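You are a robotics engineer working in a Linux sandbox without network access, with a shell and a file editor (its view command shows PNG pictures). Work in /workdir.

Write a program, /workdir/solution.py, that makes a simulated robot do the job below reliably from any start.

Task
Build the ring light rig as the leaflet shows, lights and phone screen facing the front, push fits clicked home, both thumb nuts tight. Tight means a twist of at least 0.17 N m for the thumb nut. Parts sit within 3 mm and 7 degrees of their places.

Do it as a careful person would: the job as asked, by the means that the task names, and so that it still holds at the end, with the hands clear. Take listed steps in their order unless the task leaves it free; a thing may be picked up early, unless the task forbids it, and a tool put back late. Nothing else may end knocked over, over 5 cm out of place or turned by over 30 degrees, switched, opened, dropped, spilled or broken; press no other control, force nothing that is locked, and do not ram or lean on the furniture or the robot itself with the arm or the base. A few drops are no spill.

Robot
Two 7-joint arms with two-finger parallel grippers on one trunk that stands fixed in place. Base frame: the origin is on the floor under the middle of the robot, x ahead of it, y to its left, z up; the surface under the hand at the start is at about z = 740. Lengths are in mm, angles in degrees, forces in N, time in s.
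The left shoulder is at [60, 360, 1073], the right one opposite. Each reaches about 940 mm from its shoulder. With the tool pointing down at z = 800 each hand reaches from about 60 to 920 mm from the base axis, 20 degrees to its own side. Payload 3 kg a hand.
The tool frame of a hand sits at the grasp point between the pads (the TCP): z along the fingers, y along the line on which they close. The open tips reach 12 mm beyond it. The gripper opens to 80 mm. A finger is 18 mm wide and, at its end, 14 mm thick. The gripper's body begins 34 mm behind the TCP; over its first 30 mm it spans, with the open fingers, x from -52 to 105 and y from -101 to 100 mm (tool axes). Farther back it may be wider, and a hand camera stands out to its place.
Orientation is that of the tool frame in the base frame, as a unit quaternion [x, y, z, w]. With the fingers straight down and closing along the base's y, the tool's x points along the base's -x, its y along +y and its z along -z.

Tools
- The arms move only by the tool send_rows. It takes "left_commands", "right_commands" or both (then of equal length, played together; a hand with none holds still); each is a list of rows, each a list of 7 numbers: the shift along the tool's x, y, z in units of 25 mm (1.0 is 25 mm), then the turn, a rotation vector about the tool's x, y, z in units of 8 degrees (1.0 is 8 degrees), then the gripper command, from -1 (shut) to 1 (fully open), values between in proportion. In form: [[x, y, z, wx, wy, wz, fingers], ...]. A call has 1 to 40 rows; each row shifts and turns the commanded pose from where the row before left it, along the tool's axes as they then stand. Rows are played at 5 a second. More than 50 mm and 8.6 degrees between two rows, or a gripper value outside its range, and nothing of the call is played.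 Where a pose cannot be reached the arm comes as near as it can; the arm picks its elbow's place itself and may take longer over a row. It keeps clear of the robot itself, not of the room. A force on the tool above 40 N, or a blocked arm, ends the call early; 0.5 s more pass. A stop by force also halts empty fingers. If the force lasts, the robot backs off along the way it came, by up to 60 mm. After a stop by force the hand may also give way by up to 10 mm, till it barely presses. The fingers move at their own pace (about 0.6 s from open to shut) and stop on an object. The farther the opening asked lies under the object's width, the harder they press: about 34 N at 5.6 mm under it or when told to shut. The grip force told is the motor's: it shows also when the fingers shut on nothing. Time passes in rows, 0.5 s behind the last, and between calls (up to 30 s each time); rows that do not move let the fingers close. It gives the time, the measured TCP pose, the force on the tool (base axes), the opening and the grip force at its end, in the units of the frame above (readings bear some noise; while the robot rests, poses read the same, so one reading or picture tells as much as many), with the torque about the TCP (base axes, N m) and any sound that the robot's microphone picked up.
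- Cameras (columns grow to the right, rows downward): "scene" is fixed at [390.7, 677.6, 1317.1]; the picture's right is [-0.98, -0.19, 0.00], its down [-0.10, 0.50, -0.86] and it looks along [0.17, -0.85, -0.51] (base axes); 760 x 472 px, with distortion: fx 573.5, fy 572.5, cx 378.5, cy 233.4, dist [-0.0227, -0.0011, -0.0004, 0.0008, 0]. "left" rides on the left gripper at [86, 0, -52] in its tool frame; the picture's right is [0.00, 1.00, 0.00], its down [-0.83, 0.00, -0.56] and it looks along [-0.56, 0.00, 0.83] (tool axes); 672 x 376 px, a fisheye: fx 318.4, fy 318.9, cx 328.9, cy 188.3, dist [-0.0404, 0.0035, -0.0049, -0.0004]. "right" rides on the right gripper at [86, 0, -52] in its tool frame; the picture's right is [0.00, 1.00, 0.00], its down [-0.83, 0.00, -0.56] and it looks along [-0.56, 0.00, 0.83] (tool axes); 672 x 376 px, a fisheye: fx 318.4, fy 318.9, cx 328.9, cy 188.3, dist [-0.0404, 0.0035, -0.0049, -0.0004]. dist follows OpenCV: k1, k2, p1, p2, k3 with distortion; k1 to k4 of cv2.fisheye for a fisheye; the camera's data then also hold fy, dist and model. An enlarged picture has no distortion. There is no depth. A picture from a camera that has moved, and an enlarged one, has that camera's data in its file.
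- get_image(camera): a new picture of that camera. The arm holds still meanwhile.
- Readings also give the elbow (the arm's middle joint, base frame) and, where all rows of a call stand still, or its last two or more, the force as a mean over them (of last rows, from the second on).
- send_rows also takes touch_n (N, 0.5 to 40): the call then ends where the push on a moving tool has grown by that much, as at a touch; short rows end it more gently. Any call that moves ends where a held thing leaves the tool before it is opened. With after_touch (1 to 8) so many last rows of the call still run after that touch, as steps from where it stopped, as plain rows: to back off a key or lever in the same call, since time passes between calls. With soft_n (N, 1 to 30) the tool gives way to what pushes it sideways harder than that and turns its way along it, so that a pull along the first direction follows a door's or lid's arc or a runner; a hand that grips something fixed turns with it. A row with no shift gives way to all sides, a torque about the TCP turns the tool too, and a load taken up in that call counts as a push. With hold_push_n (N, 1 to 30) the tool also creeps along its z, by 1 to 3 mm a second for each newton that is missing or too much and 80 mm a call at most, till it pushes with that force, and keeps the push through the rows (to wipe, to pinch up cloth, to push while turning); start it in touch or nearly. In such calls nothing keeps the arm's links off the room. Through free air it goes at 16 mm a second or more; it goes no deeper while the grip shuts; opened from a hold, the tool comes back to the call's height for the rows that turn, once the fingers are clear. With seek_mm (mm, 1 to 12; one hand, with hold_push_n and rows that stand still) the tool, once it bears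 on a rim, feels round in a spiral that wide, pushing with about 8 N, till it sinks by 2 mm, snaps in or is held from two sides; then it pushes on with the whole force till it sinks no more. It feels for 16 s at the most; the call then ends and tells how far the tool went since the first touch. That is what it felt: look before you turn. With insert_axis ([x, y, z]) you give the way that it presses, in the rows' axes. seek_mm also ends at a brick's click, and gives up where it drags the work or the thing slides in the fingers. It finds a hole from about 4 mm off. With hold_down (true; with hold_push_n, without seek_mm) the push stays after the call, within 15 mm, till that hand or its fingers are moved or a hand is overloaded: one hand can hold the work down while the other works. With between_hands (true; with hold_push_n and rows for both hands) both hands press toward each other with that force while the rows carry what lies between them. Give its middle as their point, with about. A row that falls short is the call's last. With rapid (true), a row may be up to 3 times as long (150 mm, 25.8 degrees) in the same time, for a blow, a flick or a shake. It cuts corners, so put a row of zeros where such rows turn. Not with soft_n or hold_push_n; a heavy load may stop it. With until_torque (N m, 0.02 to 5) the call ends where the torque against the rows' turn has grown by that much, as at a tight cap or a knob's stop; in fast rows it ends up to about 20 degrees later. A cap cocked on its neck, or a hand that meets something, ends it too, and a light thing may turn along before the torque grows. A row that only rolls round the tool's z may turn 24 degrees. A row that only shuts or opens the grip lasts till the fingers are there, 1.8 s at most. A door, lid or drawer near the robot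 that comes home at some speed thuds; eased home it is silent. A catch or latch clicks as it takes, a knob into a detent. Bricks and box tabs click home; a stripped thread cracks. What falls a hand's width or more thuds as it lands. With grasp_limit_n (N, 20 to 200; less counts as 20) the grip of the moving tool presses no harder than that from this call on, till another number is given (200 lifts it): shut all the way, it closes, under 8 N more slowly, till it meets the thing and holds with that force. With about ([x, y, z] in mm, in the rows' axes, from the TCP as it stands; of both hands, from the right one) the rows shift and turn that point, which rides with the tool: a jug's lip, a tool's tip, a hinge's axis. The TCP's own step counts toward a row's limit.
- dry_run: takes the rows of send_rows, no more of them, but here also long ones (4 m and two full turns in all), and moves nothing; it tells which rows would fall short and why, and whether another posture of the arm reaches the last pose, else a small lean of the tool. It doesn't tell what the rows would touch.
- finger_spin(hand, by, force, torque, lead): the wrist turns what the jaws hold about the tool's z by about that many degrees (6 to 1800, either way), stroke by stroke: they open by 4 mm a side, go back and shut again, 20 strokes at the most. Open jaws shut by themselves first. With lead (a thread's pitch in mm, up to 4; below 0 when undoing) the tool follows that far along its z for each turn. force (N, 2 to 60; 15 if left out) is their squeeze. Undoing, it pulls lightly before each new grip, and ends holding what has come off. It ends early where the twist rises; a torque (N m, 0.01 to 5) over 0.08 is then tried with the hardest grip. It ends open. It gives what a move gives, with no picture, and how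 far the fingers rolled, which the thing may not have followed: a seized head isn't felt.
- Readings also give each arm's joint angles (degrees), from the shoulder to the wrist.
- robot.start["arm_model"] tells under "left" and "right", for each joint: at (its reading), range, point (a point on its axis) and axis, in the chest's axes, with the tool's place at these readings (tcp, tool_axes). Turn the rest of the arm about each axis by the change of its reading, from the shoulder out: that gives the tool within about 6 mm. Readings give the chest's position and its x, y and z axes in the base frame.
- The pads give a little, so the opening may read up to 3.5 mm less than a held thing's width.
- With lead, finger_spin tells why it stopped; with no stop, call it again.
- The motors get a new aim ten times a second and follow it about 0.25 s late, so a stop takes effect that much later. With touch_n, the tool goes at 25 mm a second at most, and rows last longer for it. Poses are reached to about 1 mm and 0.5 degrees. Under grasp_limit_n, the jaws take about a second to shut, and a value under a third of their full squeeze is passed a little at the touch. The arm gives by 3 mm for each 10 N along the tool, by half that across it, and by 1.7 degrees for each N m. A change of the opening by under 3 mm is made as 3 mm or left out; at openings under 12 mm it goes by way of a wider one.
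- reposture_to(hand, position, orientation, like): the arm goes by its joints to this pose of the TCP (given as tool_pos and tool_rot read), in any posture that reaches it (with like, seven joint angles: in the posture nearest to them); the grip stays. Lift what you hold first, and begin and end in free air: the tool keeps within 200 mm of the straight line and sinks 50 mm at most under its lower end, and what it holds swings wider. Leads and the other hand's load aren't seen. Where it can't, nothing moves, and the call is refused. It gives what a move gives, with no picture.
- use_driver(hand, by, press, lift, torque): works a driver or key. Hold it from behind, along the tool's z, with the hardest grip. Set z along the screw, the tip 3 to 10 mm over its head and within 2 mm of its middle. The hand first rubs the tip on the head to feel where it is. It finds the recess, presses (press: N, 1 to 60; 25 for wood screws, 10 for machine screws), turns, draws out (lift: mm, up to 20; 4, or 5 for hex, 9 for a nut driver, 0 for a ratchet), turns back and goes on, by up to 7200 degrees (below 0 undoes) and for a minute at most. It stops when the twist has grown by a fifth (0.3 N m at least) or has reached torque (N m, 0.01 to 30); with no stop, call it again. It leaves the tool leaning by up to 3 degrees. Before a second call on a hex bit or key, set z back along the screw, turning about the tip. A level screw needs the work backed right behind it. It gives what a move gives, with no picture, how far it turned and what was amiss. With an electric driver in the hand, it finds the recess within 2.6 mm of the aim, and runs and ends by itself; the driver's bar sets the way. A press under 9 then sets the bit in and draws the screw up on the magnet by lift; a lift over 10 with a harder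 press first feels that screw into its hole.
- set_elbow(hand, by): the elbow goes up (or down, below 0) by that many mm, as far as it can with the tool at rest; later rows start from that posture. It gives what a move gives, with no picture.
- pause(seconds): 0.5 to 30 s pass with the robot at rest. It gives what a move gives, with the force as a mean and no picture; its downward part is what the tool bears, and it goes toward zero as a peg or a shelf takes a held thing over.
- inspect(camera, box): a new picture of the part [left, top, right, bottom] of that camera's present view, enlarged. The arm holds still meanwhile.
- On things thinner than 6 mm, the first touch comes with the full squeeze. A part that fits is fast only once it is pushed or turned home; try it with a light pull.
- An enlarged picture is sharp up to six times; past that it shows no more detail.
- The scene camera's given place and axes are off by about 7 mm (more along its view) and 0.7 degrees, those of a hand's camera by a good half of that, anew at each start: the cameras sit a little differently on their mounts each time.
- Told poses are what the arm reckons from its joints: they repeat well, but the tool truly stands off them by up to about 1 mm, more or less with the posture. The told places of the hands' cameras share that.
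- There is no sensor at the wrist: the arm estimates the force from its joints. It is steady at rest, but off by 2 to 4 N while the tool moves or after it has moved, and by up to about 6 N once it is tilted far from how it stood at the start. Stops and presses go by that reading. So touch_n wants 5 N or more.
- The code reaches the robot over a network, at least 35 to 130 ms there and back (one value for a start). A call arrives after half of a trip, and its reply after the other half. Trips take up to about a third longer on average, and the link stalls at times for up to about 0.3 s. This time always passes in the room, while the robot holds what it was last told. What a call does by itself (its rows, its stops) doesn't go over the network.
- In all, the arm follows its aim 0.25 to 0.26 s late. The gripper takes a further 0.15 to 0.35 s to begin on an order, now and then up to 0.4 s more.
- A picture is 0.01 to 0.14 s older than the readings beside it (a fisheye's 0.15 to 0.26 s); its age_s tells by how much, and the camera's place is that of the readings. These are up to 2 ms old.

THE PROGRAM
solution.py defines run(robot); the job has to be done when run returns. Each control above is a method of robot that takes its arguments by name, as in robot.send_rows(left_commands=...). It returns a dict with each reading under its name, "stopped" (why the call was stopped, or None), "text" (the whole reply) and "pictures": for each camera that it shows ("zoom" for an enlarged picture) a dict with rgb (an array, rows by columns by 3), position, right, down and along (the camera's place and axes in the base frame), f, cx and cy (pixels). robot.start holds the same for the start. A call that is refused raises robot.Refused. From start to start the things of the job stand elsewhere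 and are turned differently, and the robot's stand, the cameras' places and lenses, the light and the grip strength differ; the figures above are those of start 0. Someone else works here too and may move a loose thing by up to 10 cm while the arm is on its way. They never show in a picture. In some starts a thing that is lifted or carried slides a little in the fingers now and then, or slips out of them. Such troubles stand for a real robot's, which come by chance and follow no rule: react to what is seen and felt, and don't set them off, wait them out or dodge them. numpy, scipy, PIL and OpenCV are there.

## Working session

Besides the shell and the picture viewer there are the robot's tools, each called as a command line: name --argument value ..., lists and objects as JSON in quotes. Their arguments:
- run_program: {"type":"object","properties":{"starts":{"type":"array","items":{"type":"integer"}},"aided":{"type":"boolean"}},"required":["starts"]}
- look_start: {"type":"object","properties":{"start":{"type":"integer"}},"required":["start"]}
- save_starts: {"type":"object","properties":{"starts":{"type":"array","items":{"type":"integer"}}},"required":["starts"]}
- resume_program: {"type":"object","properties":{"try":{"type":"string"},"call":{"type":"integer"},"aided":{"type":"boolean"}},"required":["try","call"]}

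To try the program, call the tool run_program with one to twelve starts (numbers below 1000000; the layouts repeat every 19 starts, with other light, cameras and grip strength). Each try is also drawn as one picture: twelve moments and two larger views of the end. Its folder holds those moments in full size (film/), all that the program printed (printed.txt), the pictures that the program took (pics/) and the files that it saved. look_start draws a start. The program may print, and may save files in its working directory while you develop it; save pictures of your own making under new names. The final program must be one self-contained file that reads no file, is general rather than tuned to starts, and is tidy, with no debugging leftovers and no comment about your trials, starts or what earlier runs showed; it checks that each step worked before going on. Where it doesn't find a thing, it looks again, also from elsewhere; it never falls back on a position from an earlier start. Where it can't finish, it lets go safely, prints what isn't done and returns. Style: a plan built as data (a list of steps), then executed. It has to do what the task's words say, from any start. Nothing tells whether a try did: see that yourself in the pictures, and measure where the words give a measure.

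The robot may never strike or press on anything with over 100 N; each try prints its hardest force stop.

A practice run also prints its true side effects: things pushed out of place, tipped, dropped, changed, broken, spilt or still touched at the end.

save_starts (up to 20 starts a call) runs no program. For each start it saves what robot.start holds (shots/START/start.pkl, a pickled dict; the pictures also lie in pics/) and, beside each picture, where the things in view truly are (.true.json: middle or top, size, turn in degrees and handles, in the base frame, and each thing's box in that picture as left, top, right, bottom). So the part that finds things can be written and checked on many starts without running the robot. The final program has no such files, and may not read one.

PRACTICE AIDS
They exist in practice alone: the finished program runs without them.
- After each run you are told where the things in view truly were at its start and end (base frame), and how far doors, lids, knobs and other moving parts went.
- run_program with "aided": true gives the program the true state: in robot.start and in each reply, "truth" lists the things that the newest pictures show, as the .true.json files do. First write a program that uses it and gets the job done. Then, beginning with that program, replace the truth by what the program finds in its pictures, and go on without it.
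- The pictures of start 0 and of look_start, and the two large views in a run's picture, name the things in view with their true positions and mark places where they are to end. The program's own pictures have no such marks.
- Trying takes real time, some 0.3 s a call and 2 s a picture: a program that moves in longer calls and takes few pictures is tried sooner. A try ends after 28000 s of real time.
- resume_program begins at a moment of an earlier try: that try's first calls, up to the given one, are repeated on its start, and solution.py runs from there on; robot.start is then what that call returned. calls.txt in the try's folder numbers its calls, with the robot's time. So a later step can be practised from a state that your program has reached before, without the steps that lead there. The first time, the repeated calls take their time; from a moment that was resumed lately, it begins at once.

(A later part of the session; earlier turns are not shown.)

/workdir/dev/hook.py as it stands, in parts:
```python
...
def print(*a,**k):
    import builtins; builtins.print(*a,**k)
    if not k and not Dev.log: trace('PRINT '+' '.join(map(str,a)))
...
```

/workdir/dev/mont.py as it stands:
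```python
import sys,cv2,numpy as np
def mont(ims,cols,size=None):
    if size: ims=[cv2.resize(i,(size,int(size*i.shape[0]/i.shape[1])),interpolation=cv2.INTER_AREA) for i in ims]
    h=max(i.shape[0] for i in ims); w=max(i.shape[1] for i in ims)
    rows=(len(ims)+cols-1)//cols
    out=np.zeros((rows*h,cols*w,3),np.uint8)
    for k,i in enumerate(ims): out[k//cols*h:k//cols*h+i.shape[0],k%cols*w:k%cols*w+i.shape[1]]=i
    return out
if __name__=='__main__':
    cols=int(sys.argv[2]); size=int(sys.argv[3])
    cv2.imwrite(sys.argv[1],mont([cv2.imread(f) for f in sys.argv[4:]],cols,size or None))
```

```bash
cd /workdir; cat src/50_cell.py; sed -n 1,135p src/20_parts.py; sed -n 140,177p src/30_views.py; sed -n 90,255p src/35_finding.py
```

```text
# ---------------------------------------------------------------------------------------------
# The robot, and what it believes about the room
# ---------------------------------------------------------------------------------------------

class Thing:
    """A thing in the room. Its pose is None for as long as it is not known. Once mounted it is part of the rig,
    and once clicked or captive it cannot fall off again."""

    def __init__(self, name, kind):
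        self.name, self.kind, self.pose = name, kind, None
        self.mounted = self.clicked = self.captive = False
        self.bad_grasps = []


class Arm:
    """One arm with its hand and camera. While it holds a load, `grasp` is the tool's pose in the load's frame,
    and `sure` tells whether that can be trusted."""

    def __init__(self, cell, side):
        self.cell, self.side, self.model = cell, side, Kinematics(cell.reading, side)
        self.mount, self.wood = np.eye(4), None
        self.wide = View(cell.reading["pictures"][side], side, self.mount, None, np.zeros(3))
        self.opening, self.load, self.grasp, self.held_width, self.sure = 80.0, None, None, 0.0, True

    def read(self, name):
        return np.array(self.cell.reading[f"{self.side}_{name}"], float)

    @property
    def other(self):
        return self.cell.arms[1 - SIDES.index(self.side)]

    @property
    def tool(self):
        return pose(self.read("tool_pos"), Rotation.from_quat(self.read("tool_rot")).as_matrix())

    @property
    def joints(self):
        return self.read("joint angles")

    @property
    def width(self):
        return float(self.read("grip_width"))

    def balls(self, q=None, tools=None):
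        """The balls of arm and hand in these postures, or in the present one."""
        if q is None:
            centres, radii = self.balls(self.joints[None], self.tool)
            return centres[0], radii
        return joined(self.model.balls(q), hand_balls(self.model.forward(q) if tools is None else tools, self.width))

    def rows(self, goals, step, swing):
        """Rows that take the tool along straight lines through these poses."""
        rows, now = [], self.tool
        for goal in goals:
            twist = to_twist(inverse(now) @ goal)
            count = int(np.ceil(max(np.linalg.norm(twist[:3]) / step, np.linalg.norm(twist[3:]) / swing, 0.1)))
            for k in range(count):
                along = twist[:3] @ turn(twist[3:] * k / count)[:3, :3]
                rows.append([*along / count / 25, *twist[3:] / count / 8, self.opening / 40 - 1])
            now = goal
        return np.array(rows).tolist()

    def move(self, *goals, step=25.0, swing=6.0, **options):
        """Moves through these poses; tells whether it was stopped on the way."""
        rows = self.rows(goals, step, swing)
        for first in range(0, len(rows), 40):
            if self.cell.call("send_rows", **{f"{self.side}_commands": rows[first:first + 40]}, **options)["stopped"]:
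                return not self.cell.false_alarm() or self.move(goals[-1], step=step, swing=swing, **options)
        return False

    def glide(self, *goals, step=25.0):
        """Moves through poses that should be in free air."""
        if self.move(*goals, step=step):
            raise Trouble(f"the {self.side} arm was stopped: {self.cell.reading['stopped']}")

    def reposture(self, goal, q, halvings=3):
        """Turns the joints to a posture; in two halves if the robot refuses to go there at once."""
        try:
            self.cell.call("reposture_to", hand=self.side, position=goal[:3, 3].tolist(), like=q.tolist(),
                           orientation=Rotation.from_matrix(goal[:3, :3]).as_quat().tolist())
        except Refusal:
            if not halvings:
                raise
            middle = (self.joints + q) / 2
            self.reposture(self.model.forward(middle)[0], middle, halvings - 1)
            self.reposture(goal, q, halvings - 1)
        if self.cell.false_alarm():
            self.reposture(goal, q, halvings)
        if self.cell.reading["stopped"]:
            raise Trouble(f"the {self.side} arm was stopped: {self.cell.reading['stopped']}")

    def grip(self, opening):
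        self.opening = float(np.clip(opening, 0, 80))
        self.move(self.tool)

    def take(self, thing, grasp, width):
        """Shuts the fingers on a thing that is this wide between them; on a soft one so little that it stays round."""
        if thing.kind.soft:
            self.grip(width)
        self.grip(width - 3.8 if thing.kind.soft else 0)
        force, give = (0.25, 8) if thing.kind.soft else (3, 5)
        if self.read("finger_force") < force or not width - give < self.width < width + 3:
            missed = self.width
            self.grip(width + 16)
            raise Trouble(f"the fingers shut to {missed:.0f} mm and did not find the {thing.name}")
        self.load, self.grasp, self.held_width, self.sure = thing, grasp, self.width, True
        thing.mounted = False

    def release(self, opening):
        self.load = None
        self.grip(opening)

    def look(self, points=None):
        """A picture of the hand's camera: the whole view, or enlarged around these points."""
        self.cell.rest()
        if points is None:
            return self.view(self.cell.ask("get_image", camera=self.side)["pictures"][self.side])
        pixels = self.wide.pixels(apply(inverse(self.tool @ CAMERA @ self.mount), points))
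        low, high = np.clip(pixels.min(0), 0, self.wide.size), np.clip(pixels.max(0), 0, self.wide.size)
        half = np.clip(np.max(high - low) / 2 + 8, 56, 180)
        middle = np.clip((low + high) / 2, half, self.wide.size - half)
        box = np.r_[middle - half, middle + half].round().astype(int).tolist()
        return self.view(self.cell.ask("inspect", camera=self.side, box=box)["pictures"]["zoom"])

    def view(self, picture):
        return View(picture, self.side, self.mount, joined(self.balls(), self.other.balls()), self.wood)


class Cell:
    """The robot at its table."""

    def __init__(self, robot, things):
        self.robot, self.reading, self.things = robot, robot.start, things
        self.moving = self.popped = self.thudded = False
        self.clicks, self.rng = 0, np.random.default_rng(0)
        self.arms = [Arm(self, side) for side in SIDES]
        self.table = np.array([(300.0, -950.0), (1000.0, 550.0)])
        self.unexplored = [(Shape([box((300, 1000), (-950, 550), (TABLE, 910), "wood"),
                                   box((760, 1000), (-600, 300), (TABLE, 1010), "wood")], step=100), np.eye(4))]

    def ask(self, control, **arguments):
        """Calls the robot and takes note of the sounds that it has heard."""
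        try:
            reply = getattr(self.robot, control)(**arguments)
        except self.robot.Refused as refusal:
            raise Refusal(f"the robot refused: {refusal}") from None
        heard = str(reply.get("heard"))
        if reply.get("heard") and control in ("pause", "get_image", "inspect"): trace(f"{control} HEARD {heard}")  # dev
        self.clicks += "snap" in heard
        self.popped |= "pop" in heard
        self.thudded |= "thud" in heard
        return reply

    def call(self, control, **arguments):
        """Has the robot move or pause, and keeps track of what its hands hold."""
        self.reading, self.moving = self.ask(control, **arguments), control != "pause"
        trace_call(self, control, arguments)  # dev
        for arm in self.arms:
            load = arm.load
            if load and not load.kind.soft and (arm.read("finger_force") < 3 or arm.width < 0.6 * arm.held_width - 1):
                arm.load = load.pose = None
                raise Trouble(f"the {load.name} slipped out of the fingers")
            if load:
                load.pose = arm.tool @ inverse(arm.grasp)
        return self.reading

    def false_alarm(self):
        """Whether the last call ended only for a loss that is already known, or a soft load that is hard to feel."""
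        return "left the tool" in str(self.reading["stopped"])

    def rest(self):
        if self.moving:
            self.call("pause", seconds=0.5)

    def placed(self, skip=()):
        return [thing for thing in self.things.values() if thing.pose is not None and thing not in skip]

    def rig(self, skip=()):
        return [thing for thing in self.placed(skip) if thing.mounted]

    def missing(self):
        return [thing for thing in self.things.values() if thing.pose is None and thing.name != "phone rest"]

    def holder(self, thing):
        return next((arm for arm in self.arms if arm.load is thing), None)

    def shapes(self, skip=()):
        return [(thing.kind.hull, thing.pose) for thing in self.placed(skip)]

    def obstacles(self, skip=()):
        return self.shapes(skip) + self.unexplored

    def room(self, centres, radii, skip=(), enough=15):
        """For each set of balls its distance from the things and from the wall behind the table."""
        wall = np.min(self.table[1, 0] - centres[..., 0] - radii, 1)
        return np.minimum(wall, clearance(centres, radii, self.obstacles(skip), enough))


def above_table(centres, radii):
    return np.min(centres[..., 2] - radii, 1) - TABLE


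def before_robot(centres, radii):
    return np.min(centres[..., 0] - radii, 1) - 170


# ---------------------------------------------------------------------------------------------
# The parts. Each has its own frame: z up and the front toward -y, as it sits in the finished rig
# ---------------------------------------------------------------------------------------------

Pinch = namedtuple("Pinch", "centre across width cost", defaults=[0.0])
Grasps = namedtuple("Grasps", "poses widths costs")
Wheel = namedtuple("Wheel", "rim feature spins")


class Kind:
    """What is known of a kind of thing: its shape, into how many equal turns about z it is symmetric,
    where the fingers may pinch it, and a hull to keep clear of. A wheel is round but for one small feature."""

    def __init__(self, shape, turns=1, pinches=(), hull=None, rests=None, yaws=range(0, 360, 15),
                 wheel=None, soft=False, light=True):
        self.shape, self.hull, self.pinches, self.yaws, self.wheel = shape, hull or shape, pinches, yaws, wheel
        self.symmetry = np.array([turn(Z, 360 * k / turns) for k in range(turns)])
        self.round = turns > 4
        self.weight_at, self.soft, self.light = shape.skin.mean(0), soft, light
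        if rests is not None:
            self.rests = rests

    def twin(self, T, near):
        """Of the poses that its symmetry makes the same as T, the one that is turned most like `near`."""
        twins = T @ self.symmetry
        return twins[np.argmax(np.sum(twins[:, :3, :3] * near[:3, :3], (1, 2)))]

    @cached_property
    def rests(self):
        """The poses in which it can lie still on the plane z = 0."""
        hull, found = ConvexHull(self.shape.points), []
        for plane in hull.equations[np.argsort(-(hull.equations[:, :3] @ self.weight_at + hull.equations[:, 3]))]:
            alike = lambda d: (abs(angle_between(d, Z) - angle_between(plane[:3], Z)) if self.round else
                               min(angle_between(S[:3, :3] @ d, plane[:3]) for S in self.symmetry)) < 12
            down = np.array([0, np.hypot(*plane[:2]), plane[2]]) if self.round else plane[:3]
            T = shift(z=-plane[3]) @ align(down, -Z)
            points, weight = apply(T, self.shape.points), apply(T, self.weight_at)
            foot = ConvexHull(points[points[:, 2] < 0.6, :2]).equations
            inset = -np.max(foot[:, :2] @ weight[:2] + foot[:, 2])
            if inset > (0 if self.round else 0.1 * weight[2]) and not any(alike(d) for d, _ in found):
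                found.append((plane[:3], T))
        return [T for _, T in found]

    @cached_property
    def grasps(self):
        """Tool poses in the thing's frame (but for its symmetry) in which the hand is clear of it."""
        found = []
        for pinch in self.pinches:
            across = unit(pinch.across)
            first = unit(np.cross(across, np.cross(Z if abs(across[2]) < 0.99 else X, across)))
            for lean, side, back in itertools.product(range(0, 360, 15), (1, -1), (0, 3, 6, 9)):
                T = pose(pinch.centre, axes(turn(across, lean)[:3, :3] @ first, side * across)) @ shift(z=-back)
                found.append((T, pinch.width, pinch.cost + 0.1 * back))
        grasps = Grasps(*map(np.array, zip(*found)))
        centres, radii = hand_balls(grasps.poses, np.minimum(grasps.widths + 8, 80))
        return pick_out(grasps, clearance(centres, radii, [(self.hull, np.eye(4))], 2) > 0.5)

    @cached_property
    def outer_points(self):
        """A few hundred points that stand for it when it is carried."""
        corners = np.unique(np.round(self.hull.points / 3), axis=0, return_index=True)[1]
        return np.vstack([self.hull.points[corners], self.hull.skin[::max(1, len(self.hull.skin) // 250)]])


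def pick_out(table, rows):
    """These rows of a tuple of equally long arrays."""
    return type(table)(*(column[rows] for column in table))


def square_mark(half, z, facing):
    return level(outline(half, half), z), facing * Z


def round_mark(radius, z, facing, x=0.0):
    return level(circle(radius), z, x), facing * Z


def base():
    slab = Solid([level(outline(90 - inset, 70 - inset, 24.5 - inset, 4), z) for inset, z in
                  [(1.5, 0), (0, 1.5), (0, 18.5), (1.5, 20)]], "iron", crease=70)
    text = box((-40, 40), (-61, -43), (20, 20.02), "print")
    shape = Shape([slab, peg(8, (20, 42), "steel", y=10), text], step=4)
    return Kind(shape, rests=[np.eye(4)], light=False, pinches=[Pinch((0, 10, 34), X, 16), Pinch((0, 10, 34), Y, 16)])


def column():
    shape = Shape([box((-12, 12), (-12, 12), (0, 90), "steel"), peg(7, (90, 124), "steel")], [square_mark(9, 0, -1)])
    return Kind(shape, turns=4, pinches=[
        Pinch((0, 0, 105), X, 14), Pinch((0, 0, 74), X, 24, 0.2), Pinch((0, 0, 45), X, 24, 0.4)])


def bar():
    solids = [box((-145, 145), (-18, 18), (0, 12), "grey"), box((-14, 14), (-66, -18), (0, 12), "grey"),
              peg(7, (12, 30), "steel", y=-52)]
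    solids += [lathe([(2.7, 12), (2.7, 31)], "steel", x=x, n=12) for x in (-70, 70)]
    solids += [box((95 * s, 145 * s), (15 * t, 18 * t), (12, 16), "grey") for s in (-1, 1) for t in (-1, 1)]
    pinches = [Pinch((s * x, 0, 7), Y, 36, cost) for s in (-1, 1) for x, cost in [(28, 0), (48, 0.5), (110, 3)]]
    return Kind(Shape(solids, [square_mark(7.3, 12, 1), square_mark(7.3, 0, -1)], step=3),
                pinches=pinches + [Pinch((0, -33, 7), X, 28, 0.6), Pinch((0, 8, 6), Z, 12, 3)])


def holder():
    shape = Shape([box((-75, 14), (-14, 14), (0, 6), "red"), lathe([(15.2, 6), (15.2, 32)], "red", x=-56)],
                  [square_mark(3.55, 6, 1), square_mark(3.55, 0, -1), round_mark(11.6, 32, 1, -56)])
    return Kind(shape, pinches=[
        Pinch((-56, 0, 19), Y, 30), Pinch((-56, 0, 20), X, 30, 0.5), Pinch((-18, 0, 4), Y, 28, 2),
        Pinch((-14, 0, 3), Z, 6, 1), Pinch((-56, 0, 16), Z, 32, 1)])


def fill_light():
    solids = [box((-14, 74.5), (-14, 14), (0, 6), "black"), box((35.5, 81.5), (-13, 13), (6, 52), "black", 1.6),
              box((37.5, 79.5), (-13.1, -13), (8.5, 49), "print")]
    return Kind(Shape(solids, [square_mark(3.55, 6, 1), square_mark(3.55, 0, -1)]), pinches=[
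        Pinch((50, 0, 36), Y, 26), Pinch((68, 0, 36), Y, 26, 0.4), Pinch((58.5, 0, 32), X, 46, 0.8),
        Pinch((56, 0, 26), Z, 52, 1), Pinch((14, 0, 3), Z, 6, 1.5)])


def thumb_nut():
    shape = Shape([lathe([(7.8, 0), (7.8, 4)], "yellow"), lathe([(13.3, 4), (13.3, 16)], "yellow")],
                  [round_mark(3.3, 16, 1), round_mark(4.1, 0, -1)])
    return Kind(shape, turns=12, pinches=[Pinch((0, 0, 12), X, 25), Pinch((7, 0, 8), Z, 16, 1)])


def microphone():
    shape = Shape([lathe([(9.7, 0), (10.9, 1.2), (10.9, 46)], "black", crease=60),
                   lathe([(10.9, 46), (10.9, 68), (8.5, 71)], "steel", crease=70)])
    return Kind(shape, turns=12, pinches=[
        Pinch((0, 0, 52), X, 22), Pinch((0, 0, 43), X, 22, 0.1), Pinch((0, 0, 15), X, 22, 0.5),
        Pinch((0, 0, 35.5), Z, 71, 2)])


def foam():
    shape = Shape([lathe([(18.9, 0), (18.9, 26), (18.2, 34), (15, 40), (10.5, 44), (4, 46)], "yellow", crease=70)],
                  [round_mark(13, 0, -1)])
    return Kind(shape, turns=12, soft=True, pinches=[Pinch((0, 0, 22), X, 38), Pinch((0, 0, 14), X, 38, 0.3)])


def fit(guesses, views, others=(), reach=8.0, shake=(0.7, 0.1), mount=(0.01, 0.01)):
    """Fits shapes to the views' edges. A guess, and the placed shapes that ride on it, may be off by its spread
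    (a twist in its frame), each view by `shake` and each hand's camera by `mount` (mm, degrees). Gives the poses,
    the share of each guess's edges that the pictures bear out, and the twists that correct the two cameras."""
    cameras = [np.repeat(shake, 3)] * len(views) + [np.repeat(mount, 3)] * 2
    spread = np.concatenate([guess.spread for guess in guesses] + cameras)
    values = np.zeros((len(spread) // 6, 6))
    moved = lambda i, T: guesses[i].frame @ from_twist(values[i]) @ inverse(guesses[i].frame) @ T
    members = [(i, shape, T) for i, guess in enumerate(guesses) for shape, T in [guess[:2], *guess.riders]]
    support = np.zeros((len(guesses), 2))
    for stage in np.geomspace(reach, 1.5, 3):
        shapes, traced, traces = [(shape, moved(i, T)) for i, shape, T in members], values.copy(), []
        for k, view in enumerate(views, len(guesses)):
            arm = len(values) - 2 + SIDES.index(view.side)
            view = view.moved(values[k] + values[arm])
            for n, (shape, T) in enumerate(shapes):
                i, index = members[n][0], view.visible_edges(shape, T, shapes[:n] + shapes[n + 1:] + list(others))
                if len(index):
                    trace = Trace(view, shape, T, index, 1.5 * stage)
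                    slopes = np.hstack([trace.slopes(guesses[i].frame)] + 2 * [-trace.slopes(view.camera)])
                    traces.append((trace, slopes, (6 * np.array([[i], [k], [arm]]) + np.arange(6)).ravel()))
        for width in stage * np.geomspace(0.6, 0.2, 8):
            normal, pull = np.diag(spread ** -2.0), values.ravel() / spread ** 2
            support[:] = 0
            for trace, slopes, columns in traces:
                gap, borne = trace.match(slopes @ (values - traced).ravel()[columns], width)
                weight = trace.share * borne / (borne + 0.15) / np.maximum(2 * width, 1.5 * trace.pixel) ** 2
                normal[np.ix_(columns, columns)] += slopes.T @ (slopes * weight[:, None])
                pull[columns] += slopes.T @ (weight * gap)
                length = trace.share / np.maximum(trace.pixel, 0.5)
                support[columns[0] // 6] += borne @ length, length.sum()
            values = values - np.linalg.solve(normal, pull).reshape(-1, 6)
    poses = [moved(i, guess.pose) for i, guess in enumerate(guesses)]
    return Fit(poses, support[:, 0] / (support[:, 1] + 5), values[-2:])




def inside(area, points, margin=0.0):
    return np.all((points[..., :2] > area[0] + margin) & (points[..., :2] < area[1] - margin), -1)


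def lying(kind, T, spread=10.0):
    """The guess that a thing lies on a level surface near this pose."""
    tilt = min(10 / kind.shape.radius, 0.5)
    return Guess(kind.shape, T, pose(apply(T, kind.shape.middle)), np.array([spread, spread, 0.1, tilt, tilt, spread]))


def levelled(T, before, about=(0, 0, 0)):
    """The pose `before`, shifted over the table and turned about the vertical to be most like T."""
    R, (x, y, _), pivot = T[:3, :3] @ before[:3, :3].T, apply(T, about), apply(before, about)
    yaw = np.degrees(np.arctan2(R[1, 0] - R[0, 1], R[0, 0] + R[1, 1]))
    return shift(x, y, pivot[2]) @ turn(Z, yaw) @ pose(-pivot) @ before


class Search:
    """Looks for one kind of thing in some views. It leaves out dull hues beyond the table and what the known shapes
    cover; of solids whose colour is a backdrop for the thing, only their own hues."""

    def __init__(self, kind, views, known, table, dull=("grey",), backdrop=()):
        self.kind, self.shape, self.views, self.known, self.table = kind, kind.shape, views, known, table
        self.ballot, self.maps = np.array([VOTES[colour] for colour in self.shape.skin_colour]), []
        for view in views:
            covered = lambda colours: cv2.dilate(silhouette(view, known, colours), np.ones((5, 5))) > 0
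            labels = view.hues * ~covered(set(EVIDENCE) - set(backdrop))
            for colour in backdrop:
                labels[covered([colour]) & (VOTES[colour][labels] > 0.15)] = 0
            doubtful = np.nonzero(np.isin(labels, [LABELS.index(hue) for hue in dull]))
            labels[doubtful] *= inside(table, view.on_level(np.column_stack(doubtful[::-1]), TABLE), 5)
            self.maps.append(labels)

    def votes(self, poses, samples):
        """For each pose the pixels' votes for the thing standing there, and how many pixels it should show."""
        if len(poses) * samples > 100000:
            return np.hstack([self.votes(half, samples) for half in np.array_split(poses, 2)])
        shape = self.shape
        some = np.unique(np.linspace(0, len(shape.skin) - 1, samples).astype(int))
        points, normals = apply(poses, shape.skin[some]), shape.skin_normal[some] @ poses[:, :3, :3].transpose(0, 2, 1)
        total = np.zeros((2, len(poses)))
        for view, labels in zip(self.views, self.maps):
            way = view.eye - points
            facing = np.einsum("ijk,ijk->ij", way, normals)
            row, sample = np.nonzero(facing > 0)
            pixels = view.project(points[row, sample])
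            label = view.lookup(labels, pixels) * view.covers(pixels, 0)
            far = np.linalg.norm(way[row, sample], axis=1)
            area = facing[row, sample] / far / np.maximum(far, 150) ** 2 * (label > 0)
            vote = area * self.ballot[some[sample], label]
            total += np.bincount(row, vote, len(poses)), np.bincount(row, area, len(poses))
        return total * (320 * shape.spacing) ** 2 * len(shape.skin) / len(some)

    def facing(self, T):
        """The pose, or its half turn about z if that differs and the colours clearly speak for it."""
        both = np.array([T, T @ turn(Z, 180)])
        votes, shown = self.votes(both, 3000)
        trace(f"facing {(votes / (shown[0] + 1e-9)).round(2)}")  # dev
        return both[int(len(self.kind.symmetry) == 1 and votes[1] - votes[0] > 0.4 * shown.max())]

    def spun(self, T):
        """For a wheel whose feature is not seen where this pose has it: the pose in which it is, in a list."""
        if not self.kind.wheel:
            return []
        rim, feature, spins = self.kind.wheel
        votes, _ = Search(feature, self.views, [*self.known, (rim, T)], self.table).votes(T @ spins, 300)
        lies_flat = np.allclose((T @ spins)[:, 2], T[2], atol=5)
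        trace(f"spun {votes.argmax()} {votes[0]:.0f} {votes.max():.0f} {int(lies_flat)}")  # dev
        doubtful = votes[0] < (0.5 * votes.max() if lies_flat else -100)
        return [T @ spins[votes.argmax()]] if doubtful and votes.max() > 100 else []

    def overflow(self, T):
        """How many pixels of the thing's colours lie just outside its outline, weighed as its votes are."""
        total, own = 0.0, self.ballot.max(0) >= 1
        for view, labels in zip(self.views, self.maps):
            far = np.linalg.norm(apply(T, self.shape.middle) - view.eye)
            away = cv2.distanceTransform(1 - silhouette(view, [(self.shape, T)]), cv2.DIST_L2, 3) * far / view.focal[0]
            total += np.sum(own[labels[(away > 4) & (away < 15)]]) * (320 / view.focal[0] * min(far / 150, 1)) ** 2
        return total

    def patches(self, colour, height):
        """Where the patches of a colour would lie if they were at this height."""
        found = []
        for view, labels in zip(self.views, self.maps):
            mask = cv2.morphologyEx((VOTES[colour][labels] >= 1).astype(np.uint8), cv2.MORPH_OPEN, np.ones((3, 3)))
            _, _, stats, middles = cv2.connectedComponentsWithStats(mask)
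            found += list(view.on_level(middles[1:][stats[1:, cv2.CC_STAT_AREA] > 12], height))
        found = np.reshape(found, (-1, 3))
        return found[np.unique(np.round(found / 15), axis=0, return_index=True)[1]]

    def leading(self, poses, count):
        """The indices of the poses with the most votes, leaving out those that are much like a better one."""
        kept, corners = [], np.array(list(itertools.product(*zip(self.shape.low, self.shape.high))))
        alike = max(4, 0.12 * np.median(self.shape.high - self.shape.low))
        for k in np.argsort(-self.votes(poses, 400)[0]):
            twins = apply(poses[k] @ self.kind.symmetry, corners)[:, None]
            if not kept or np.linalg.norm(twins - apply(poses[kept], corners), axis=3).max(2).min() > alike:
                kept.append(k)
                if len(kept) == count:
                    break
        return kept

    def climb(self, poses, frames, moves):
        """Improves each pose's votes by ever smaller moves, which are twists in its frame."""
        sizes = np.geomspace(4 + self.shape.radius / 8, 1, 4)
        steps = np.array([[np.eye(4)] + [from_twist(sign * size * np.array(move)) for move in moves for sign in (1, -1)]
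                          for size in sizes])
        local, frames, stage = inverse(frames) @ poses, frames.copy(), np.zeros(len(poses), int)
        for _ in range(20):
            busy = np.flatnonzero(stage < len(sizes))
            if len(busy):
                tried = frames[busy, None] @ steps[stage[busy]]
                votes = self.votes((tried @ local[busy, None]).reshape(-1, 4, 4), 500)[0]
                best = votes.reshape(len(busy), -1).argmax(1)
                frames[busy] = tried[np.arange(len(busy)), best]
                stage[busy] += best == 0
        return frames @ local

    def settle(self, start, spread, shake=(0.7, 0.1)):
        """A resting pose fitted to the edges in the views, and how well these bear it out."""
        (T,), (support,), _ = fit([lying(self.kind, start, spread)], self.views, self.known, shake=shake)
        return levelled(T, start, self.shape.middle), support

    def best(self, poses, spread, shake=(0.7, 0.1), least=0.22):
        """Of these resting poses, once fitted, the one that both colours and edges bear out best; or None."""
        found, most, fits = None, 0.0, [self.settle(start, spread, shake) for start in poses]
        for T, support in fits + [self.settle(spun, 10, shake) for T, _ in fits for spun in self.spun(T)]:
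            (votes,), (shown,) = self.votes(T[None], 3000)
            merit = (votes - 0.5 * self.overflow(T)) * support ** 2
            if DEBUG: print('   ', apply(T, self.shape.middle), T[2,:3], f'{np.degrees(np.arctan2(T[1,0],T[0,0])):.0f} {votes:.0f} {votes/(shown+1e-9):.2f} {support:.2f} {merit:.0f}')  # dev
            if votes > 0.1 * shown and support > least and merit > most:
                found, most = T, merit
        return found

    def tipped(self, poses):
        """These resting poses, tipped and raised as far as the thing is seen to lean on another one."""
        frames = lambda poses: np.array([pose(apply(T, self.shape.middle)) for T in poses])
        poses = self.climb(np.array(poses), frames(poses), np.eye(6)) if poses else []
        fits = [fit([Guess(self.shape, T, frame, np.full(6, 10.0))], self.views, self.known).poses[0]
                for T, frame in zip(poses, frames(poses))]
        return [T for T in fits if -3 < apply(T, self.shape.points)[:, 2].min() - TABLE < 30]

    def candidates(self, area, floor=TABLE):
        """The likeliest poses of the thing as it lies within the area, on a surface at this height."""
        shape, poses, pivots = self.shape, [], []
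        for rest, colour in itertools.product(self.kind.rests, np.unique(shape.skin_colour)):
            seen = np.maximum(shape.skin_normal @ rest[2, :3] + 0.2, 0)
            if seen[shape.skin_colour == colour].sum() > 0.2 * seen.sum():
                middle = np.average(apply(rest, shape.skin), 0, seen * (shape.skin_colour == colour))
                period = 360 / len(self.kind.symmetry) if abs(rest[2, 2]) > 0.99 else 360
                turned = [turn(Z, yaw) @ shift(*-middle) @ rest for yaw in self.kind.yaws if yaw < period]
                spots = self.patches(colour, floor + middle[2])
                for spot, T in itertools.product(spots[inside(area, spots)], turned):
                    poses.append(pose(spot) @ T)
                    pivots.append(pose(spot))
        if not poses:
            return []
        poses, pivots = np.array(poses), np.array(pivots)
        kept = self.leading(poses, 36)
        poses = self.climb(poses[kept], pivots[kept], np.eye(6)[[0, 1, 5]] * [[1], [1], [min(80 / shape.radius, 2)]])
        poses = poses[inside(area, apply(poses, shape.middle))]
        return list(poses[self.leading(poses, 7)]) if len(poses) else []
```

```bash
cd /workdir; ls dev; cat dev/lib.py | head -80; cat dev/build.py; ls runs/048_start194 runs/048_start194/pics | head -30; cat runs/048_start194/printed.txt | cut -c1-200
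```

```text
armlit.py
ba.py
ba0.pkl
ba0.py
ba1.pkl
ba1.py
base.py
build.py
c1.py
c2.py
c3.py
c4.py
c5.py
c6.py
costs.py
dims.py
e1.py
e2.py
e3.py
e4.py
e5.py
e6.py
e7.py
e8.py
g1.py
geometry_ba.py
head.py
hook.py
k1.py
k2.py
leafrow0.png
leafrow1.png
leafrow2.png
lib.py
lint.py
m1.png
m2.png
m3.png
m4.png
m5.png
mock.py
mont.py
o1.txt
o2.txt
ov.sh
pics.py
plot.py
real.py
st.py
sub.py
t1.py
t10.py
t11.py
t2.py
t3.py
t4.py
t5.py
t6.py
t7.py
t8.py
t9.py
tr.sh
tri.py
views_ba.py
x1.py
x2.py
x3.py
import glob,pickle,sys,time,json,os
sys.path.insert(0,'/workdir/dev')
from mont import mont
for _f in sorted(glob.glob('/workdir/src/*.py')): exec(compile(open(_f).read(),_f,'exec'))
np.set_printoptions(precision=2,suppress=True,linewidth=170)
TN={'weighted base':'base','cross bar':'bar','microphone holder':'holder','fill light':'fill_light','pink phone':'phone','square column':'column','thumb nut':'thumb_nut','microphone':'microphone','foam windshield':'foam','ring light':'ring_light','phone cradle':'cradle','phone rest':'phone_rest','leaflet':'leaflet'}
def true_pose(t,kind):
    n=TN[t['name']]; R=turn(Z,t['yaw'])
    R={'ring_light':R@turn(X,-90),'cradle':R@turn(X,98),'microphone':R@turn(Z,180)@turn(Y,90),'foam':R@turn(Z,180)@turn(Y,88)}.get(n,R) if t['tilt']>45 else R
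    return pose(t['centre'])@R@shift(*-kind.shape.middle)
def overlay(view,items,scale=1,col=(0,255,0)):
    im=cv2.resize(view.image[...,::-1].astype(np.uint8),None,fx=scale,fy=scale,interpolation=cv2.INTER_CUBIC).copy()
    for i,(sh,T) in enumerate(items):
        idx=view.visible_edges(sh,T,[(s,t) for j,(s,t) in enumerate(items) if j!=i])
        for u in view.project(apply(T,sh.edge[idx])):
            cv2.circle(im,tuple(((u+0.5)*scale*16-8).astype(int)),12,col,-1,cv2.LINE_AA,4)
    return im
def load_survey(n,run='011'):
    out,truth=pickle.load(open(f'/workdir/runs/{run}_start{n}/survey.pkl','rb'))
    st=out[0][2]; K={h:Kinematics(st,h) for h in('left','right')}; views=[]
    for side,pic,rd in out:
        balls=[]
        for h in K:
            q=np.array([rd[h+'_joint angles']]); T=pose(rd[h+'_tool_pos'],Rotation.from_quat(rd[h+'_tool_rot']).as_matrix())
            c,r=joined(K[h].balls(q),hand_balls(T,rd[h+'_grip_width'])); balls.append((c[0],r))
        v=View(pic,side,np.eye(4),joined(*balls)); views.append(v)
    T=[]
    for t in truth:
        if not any(t['name']==u['name'] and np.abs(np.subtract(t['centre'],u['centre'])).max()<5 for u in T): T.append(t)
    return st,views,T
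DEBUG=False
_K={}
def kind_of(name):
    f=dict(THINGS)[name]
    if f not in _K: _K[f]=f()
    return _K[f]
def load_look(run,k):
    k=f'look{k:03}' if isinstance(k,int) else k
    d=pickle.load(open(f'/workdir/runs/{run}/{k}.pkl','rb')); vs=[]
    for s in d['views']:
        v=View.__new__(View); v.__dict__.update(s); v.image=cv2.imdecode(s['image'],1).astype(np.float32); vs.append(v)
    d['views']=vs; d['at']={n:t['pose'] for n,t in d['state']['things'].items()}; return d
def show(views,items,f='/tmp/o.png',cols=2,scale=1):
    ims=[overlay(v,items,scale) for v in views]; h=max(i.shape[0] for i in ims); ims=[np.pad(i,((0,h-i.shape[0]),(0,0),(0,0))) for i in ims]
    ims+=[0*ims[0]]*(-len(ims)%cols); cv2.imwrite(f,np.vstack([np.hstack(ims[k:k+cols]) for k in range(0,len(ims),cols)]))
"""build.py final | dev [stop=K] [resume=runs/xxx/stateK.pkl] [extra=file] [raw=0]"""
import sys,glob,re,pickle,base64,zlib
opt=dict(a.split('=') for a in sys.argv[2:])
s=''.join(open(f).read() for f in sorted(glob.glob('/workdir/src/*.py')))
if sys.argv[1]=='final':
    s=''.join(l for l in s.splitlines(True) if not l.rstrip().endswith('# dev'))
else:
    s+='\n\n'+open('/workdir/dev/hook.py').read()
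    if 'stop' in opt: s+=f"Dev.stop={opt['stop']}\n"
    if 'raw' in opt: s+=f"Dev.raw={opt['raw']}\n"
    if 'resume' in opt:
        b=open(opt['resume'],'rb').read(); print('resume at call',pickle.loads(b)['calls'])
        s+=f"Dev.resume=pickle.loads(zlib.decompress(base64.b64decode({base64.b64encode(zlib.compress(b))!r})))\n"
    if 'extra' in opt: s+=open(opt['extra']).read()
compile(s,'solution','exec'); open('/workdir/solution.py','w').write(s); print(len(s.splitlines()),'lines')
runs/048_start194:
calls.txt
film
film.png
pics
printed.txt
solution.py

runs/048_start194/pics:
000_left.json
000_left.png
000_right.json
000_right.png
000_scene.json
000_scene.png
005_right.json
005_right.png
010_left.json
010_left.png
015_left.json
015_left.png
019_right.json
019_right.png
024_right.json
024_right.png
029_left.json
029_left.png
033_left.json
033_left.png
038_right.json
fill light: the fill light does not go all the way down
fill light: the fill light is no longer where it was
fill light: not found: fill light
fill light: not found: fill light
fill light: not found: fill light
fill light: not found: fill light
fill light: not found: fill light
fill light: no hand can get at the fill light
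Not done: fill light, first thumb nut, second thumb nut, microphone, foam windshield, ring light, phone cradle, phone, hands clear
```

```bash
cd /workdir; sed -n 185,235p runs/048_start194/calls.txt | cut -c1-210; cat src/dev*.py 2>/dev/null | head -5; ls /tmp/*.py
```

```text
185 320.6 s reposture_to
186 322.3 s reposture_to
187 323.4 s pause
188 323.5 s inspect
189 323.8 s inspect
190 323.9 s get_image
191 324.0 s get_image
192 328.4 s send_rows
193 329.4 s pause
194 330.2 s send_rows
195 331.3 s pause
196 331.4 s inspect
197 331.5 s inspect
198 331.6 s get_image
199 331.7 s get_image
200 334.6 s send_rows
201 335.7 s pause
202 338.3 s send_rows
203 341.6 s send_rows
204 342.6 s send_rows
205 344.1 s send_rows
206 345.2 s pause
207 345.3 s inspect
208 345.4 s inspect
209 345.5 s get_image
210 345.6 s get_image
211 357.4 s reposture_to
212 358.7 s send_rows
213 362.6 s reposture_to
214 364.3 s send_rows
215 371.6 s send_rows
216 374.0 s send_rows
217 376.6 s send_rows
218 377.9 s send_rows
219 379.0 s pause
220 379.1 s inspect
221 379.2 s inspect
222 379.3 s get_image
223 379.4 s get_image
224 391.2 s reposture_to
225 392.4 s send_rows
226 393.4 s pause
227 393.5 s inspect
228 393.9 s get_image
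229 399.6 s reposture_to
230 401.6 s reposture_to
231 403.4 s reposture_to
232 405.1 s reposture_to
233 408.0 s reposture_to
234 410.8 s reposture_to
235 411.8 s pause
/tmp/box.py
/tmp/clr.py
/tmp/ed.py
/tmp/extra.py
/tmp/final_solution.py
/tmp/final_solution_G.py
/tmp/judge.py
/tmp/loc.py
/tmp/lw.py
/tmp/m1.py
/tmp/p1low.py
/tmp/p2.py
/tmp/p4low.py
/tmp/p8.py
/tmp/probe_t.py
/tmp/st.py
/tmp/t.py
/tmp/t1.py
/tmp/t10.py
/tmp/t11.py
/tmp/t2.py
/tmp/t3.py
/tmp/t4.py
/tmp/t5.py
/tmp/t6.py
/tmp/t7.py
/tmp/t8.py
/tmp/t9.py
/tmp/tt.py
```

```bash
cd /workdir; cat dev/hook.py | cut -c1-220; ls runs/048_start194/pics | grep png | sed -n 25,70p | tr '\n' ' '; python3 - <<'E'
import cv2,numpy as np,glob
ims=[]
for k in (188,189,196,197,207,208,220,221):
    f=glob.glob(f'/workdir/runs/048_start194/pics/{k:03}_*.png')
    print(k,f)
E
```

```text
# ---- development hooks
import pickle, base64, time, zlib
DEBUG = False
np.set_printoptions(precision=2, suppress=True, linewidth=200)
class Dev: calls=0; pics=0; clock=0; truth=[]; resume=None; stop=None; start=None; raw=True; log=None
def trace(text): print(f"[{Dev.calls} t{Dev.clock:.0f}] {text}",file=Dev.log or open('trace.txt','a'),flush=True)
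def print(*a,**k):
    import builtins; builtins.print(*a,**k)
    if not k and not Dev.log: trace('PRINT '+' '.join(map(str,a)))
def trace_call(cell, control, a):
    r=cell.reading; Dev.clock=r['clock']
    if control=='pause': return
    side=a.get('hand') or ('left' if 'left_commands' in a else 'right'); arm=cell.arms[SIDES.index(side)]
    rows=a.get(side+'_commands')
    extra={k:v for k,v in a.items() if k not in('hand','left_commands','right_commands','position','orientation','like')}
    trace(f"  {side[0]} {control[:6]} {len(rows) if rows else ''} {extra or ''} -> {r[side+'_tool_pos']} F{r[side+'_ft_force']} M{r[side+'_moment']} w{r[side+'_grip_width']}/{r[side+'_finger_force']:.0f}"
          +(f" dq{np.abs(arm.joints-a['like']).max():.0f}" if 'like' in a else '')+(f" HEARD {r['heard']}" if r.get('heard') else '')+(f" STOP {r['stopped'].replace('the force on the tool changed by as much as was asked'
TRUE_NAME={'base':'weighted base','phone':'pink phone','column':'square column','first thumb nut':'thumb nut','second thumb nut':'thumb nut'}
def true_gap(thing,T):
    if T is None: return 'NONE'
    m=apply(T,thing.kind.hull.middle); c=[t for t in Dev.truth if t['name']==TRUE_NAME.get(thing.name,thing.name)]
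    if not c: return ''
    t=min(c,key=lambda t:np.linalg.norm(m-t['centre'])); return f"vs truth {(m-t['centre']).round(1)} (z {t['foot_top_z']} yaw {t['yaw']} tilt {t['tilt']})"
def draw(view,items,others):
    im=np.ascontiguousarray(view.image[...,::-1].astype(np.uint8))
    for i,(sh,T) in enumerate(items):
        for u in view.project(apply(T,sh.edge[view.visible_edges(sh,T,items[:i]+items[i+1:]+others)])):
            cv2.circle(im,tuple((u*16).astype(int).tolist()),14,[(0,255,0),(255,0,255)][i%2],-1,cv2.LINE_AA,4)
    return im
def trace_look(cell, views, things, poses, text):
    Dev.pics+=1
    trace(f"#{Dev.pics} {text}: "+'; '.join(f"{t.name} {'' if T is None else apply(T,t.kind.hull.middle).round(1)} {true_gap(t,T)}" for t,T in zip(things,poses)))
    items=[(t.kind.shape,T) for t,T in zip(things,poses) if T is not None]
    ims=[draw(v,items,cell.shapes(things)) for v in views]; h=max(i.shape[0] for i in ims)
    cv2.imwrite(f"look{Dev.pics:03}.jpg",np.hstack([np.pad(i,((0,h-i.shape[0]),(0,0),(0,0))) for i in ims]))
    keep(f"look{Dev.pics:03}",cell,views,dict(things=[t.name for t in things],poses=poses))
def keep(name,cell,views,more):
    if Dev.raw:
        slim=[{k:(cv2.imencode('.jpg',v.astype(np.uint8),[1,97])[1] if k=='image' else v) for k,v in view.__dict__.items() if k!='hues'} for view in views]
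        pickle.dump(dict(views=slim,state=state_of(cell),truth=Dev.truth,**more),open(name+'.pkl','wb'))
def trace_survey(cell, views):
    Dev.pics+=1
    trace(f"#{Dev.pics} survey table {cell.table[0]} mounts {[to_twist(a.mount).round(1) for a in cell.arms]}")
    trace('; '.join(t.name[:9]+' '+(true_gap(t,t.pose).split('(')[0][9:] or ('NONE' if t.pose is None else str(apply(t.pose,t.kind.hull.middle).round()))) for t in cell.things.values()))
    ims=[draw(v,[(t.kind.shape,t.pose) for t in cell.placed()],[]) for v in views]; ims+=[0*ims[0]]*(len(ims)%2)
    cv2.imwrite(f"look{Dev.pics:03}.jpg",np.vstack([np.hstack(ims[k:k+2]) for k in range(0,len(ims),2)]))
    keep(f"look{Dev.pics:03}",cell,views,{})
def state_of(cell):
    return dict(things={n:{k:v for k,v in t.__dict__.items() if k!='kind'} for n,t in cell.things.items()},table=cell.table,explored=not cell.unexplored,calls=Dev.calls,pics=Dev.pics,start=Dev.start,
        reading={k:v for k,v in cell.reading.items() if k not in('pictures','truth','text')},
        arms=[dict(mount=a.mount,wood=a.wood,opening=a.opening,grasp=a.grasp,held_width=a.held_width,sure=a.sure,load=a.load and a.load.name) for a in cell.arms])
def restore(cell,s):
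    for n,d in s['things'].items(): cell.things[n].__dict__.update(d)
    cell.table=s['table']
    if s['explored']: cell.unexplored=[]
    for a,d in zip(cell.arms,s['arms']):
        a.__dict__.update(d); a.load=d['load'] and cell.things[d['load']]
def trace_skip(cell, step): return bool(Dev.resume) and PLAN.index(step)<Dev.resume['step']
def trace_step(cell, step, tries):
    k=PLAN.index(step)
    if Dev.resume:
        restore(cell,Dev.resume); Dev.pics=Dev.resume['pics']; cell.moving=True; Dev.resume=None
    if Dev.stop is not None and k>Dev.stop: return True
    if tries: return
    trace(f"===== step {k} {step.part} (cpu {time.process_time():.0f})")
    pickle.dump(dict(state_of(cell),step=k),open(f'state{k}.pkl','wb'))


class Proxy:
    def __init__(s,robot):
        s.r=robot; s.Refused=robot.Refused; s.start=dict(robot.start)
        if Dev.resume: s.start={**Dev.resume['start'],**Dev.resume['reading']}; Dev.calls=Dev.resume['calls']
        Dev.start={k:v for k,v in s.start.items() if k not in('truth','text')}
        Dev.start['pictures']={h:{k:v for k,v in s.start['pictures'][h].items() if k!='rgb'} for h in SIDES}
        s.start['pictures']={h:dict(p,rgb=np.zeros((376,672,3),np.uint8)) for h,p in Dev.start['pictures'].items()}
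    def __getattr__(s,name):
        def f(**a):
            try: r=getattr(s.r,name)(**a)
            except s.Refused as e:
                trace(f"REFUSED {name} {e} { {k:np.round(v,2).tolist() for k,v in a.items() if k in('position','orientation','like')} } from {getattr(s,'last',None)}"); raise
            Dev.calls+=1
            if 'left_joint angles' in r: s.last=[r[h+'_joint angles'] for h in SIDES]
            if r.get('truth'): Dev.truth=r['truth']+[t for t in Dev.truth if t['name'] not in [u['name'] for u in r['truth']]]
            return r
        return f
_run=run
def run(robot): _run(Proxy(robot))
092_zoom.png 093_left.png 094_right.png 097_zoom.png 098_zoom.png 099_left.png 100_right.png 111_zoom.png 112_zoom.png 113_left.png 114_right.png 122_zoom.png 133_zoom.png 134_zoom.png 135_left.png 136_right.png 142_zoom.png 143_zoom.png 144_left.png 145_right.png 154_zoom.png 155_zoom.png 156_left.png 157_right.png 162_zoom.png 171_zoom.png 172_zoom.png 173_left.png 174_right.png 180_zoom.png 181_zoom.png 182_left.png 183_right.png 193_zoom.png 194_zoom.png 195_left.png 196_right.png 205_zoom.png 216_zoom.png 217_zoom.png 218_left.png 219_right.png 224_zoom.png 225_zoom.png 226_left.png 227_right.png 188 []
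189 []
196 ['/workdir/runs/048_start194/pics/196_right.png']
197 []
207 []
208 []
220 []
221 []
```

```bash
cd /workdir; python3 - <<'E'
import cv2,numpy as np,glob
ims=[]
for k in (216,224,236,251,217,225,237,252):
    f=glob.glob(f'/workdir/runs/048_start194/pics/{k:03}_*.png')[0]
    im=cv2.imread(f); im=cv2.resize(im,(420,420),interpolation=cv2.INTER_AREA); cv2.putText(im,str(k),(5,20),0,0.7,(0,0,255),2); ims.append(im)
cv2.imwrite('/tmp/o.png',np.vstack([np.hstack(ims[:4]),np.hstack(ims[4:])]))
E
cat runs/048_start194/pics/236_zoom.json | cut -c1-600
```

```text
{"position": [535.6, -12.3, 927.3], "right": [0.6414, 0.7672, 0.0007], "down": [0.1631, -0.1373, 0.977], "along": [0.7497, -0.6265, -0.2132], "f": 891.6, "cx": 470.5, "cy": 331.6, "age_s": 0.232}
```

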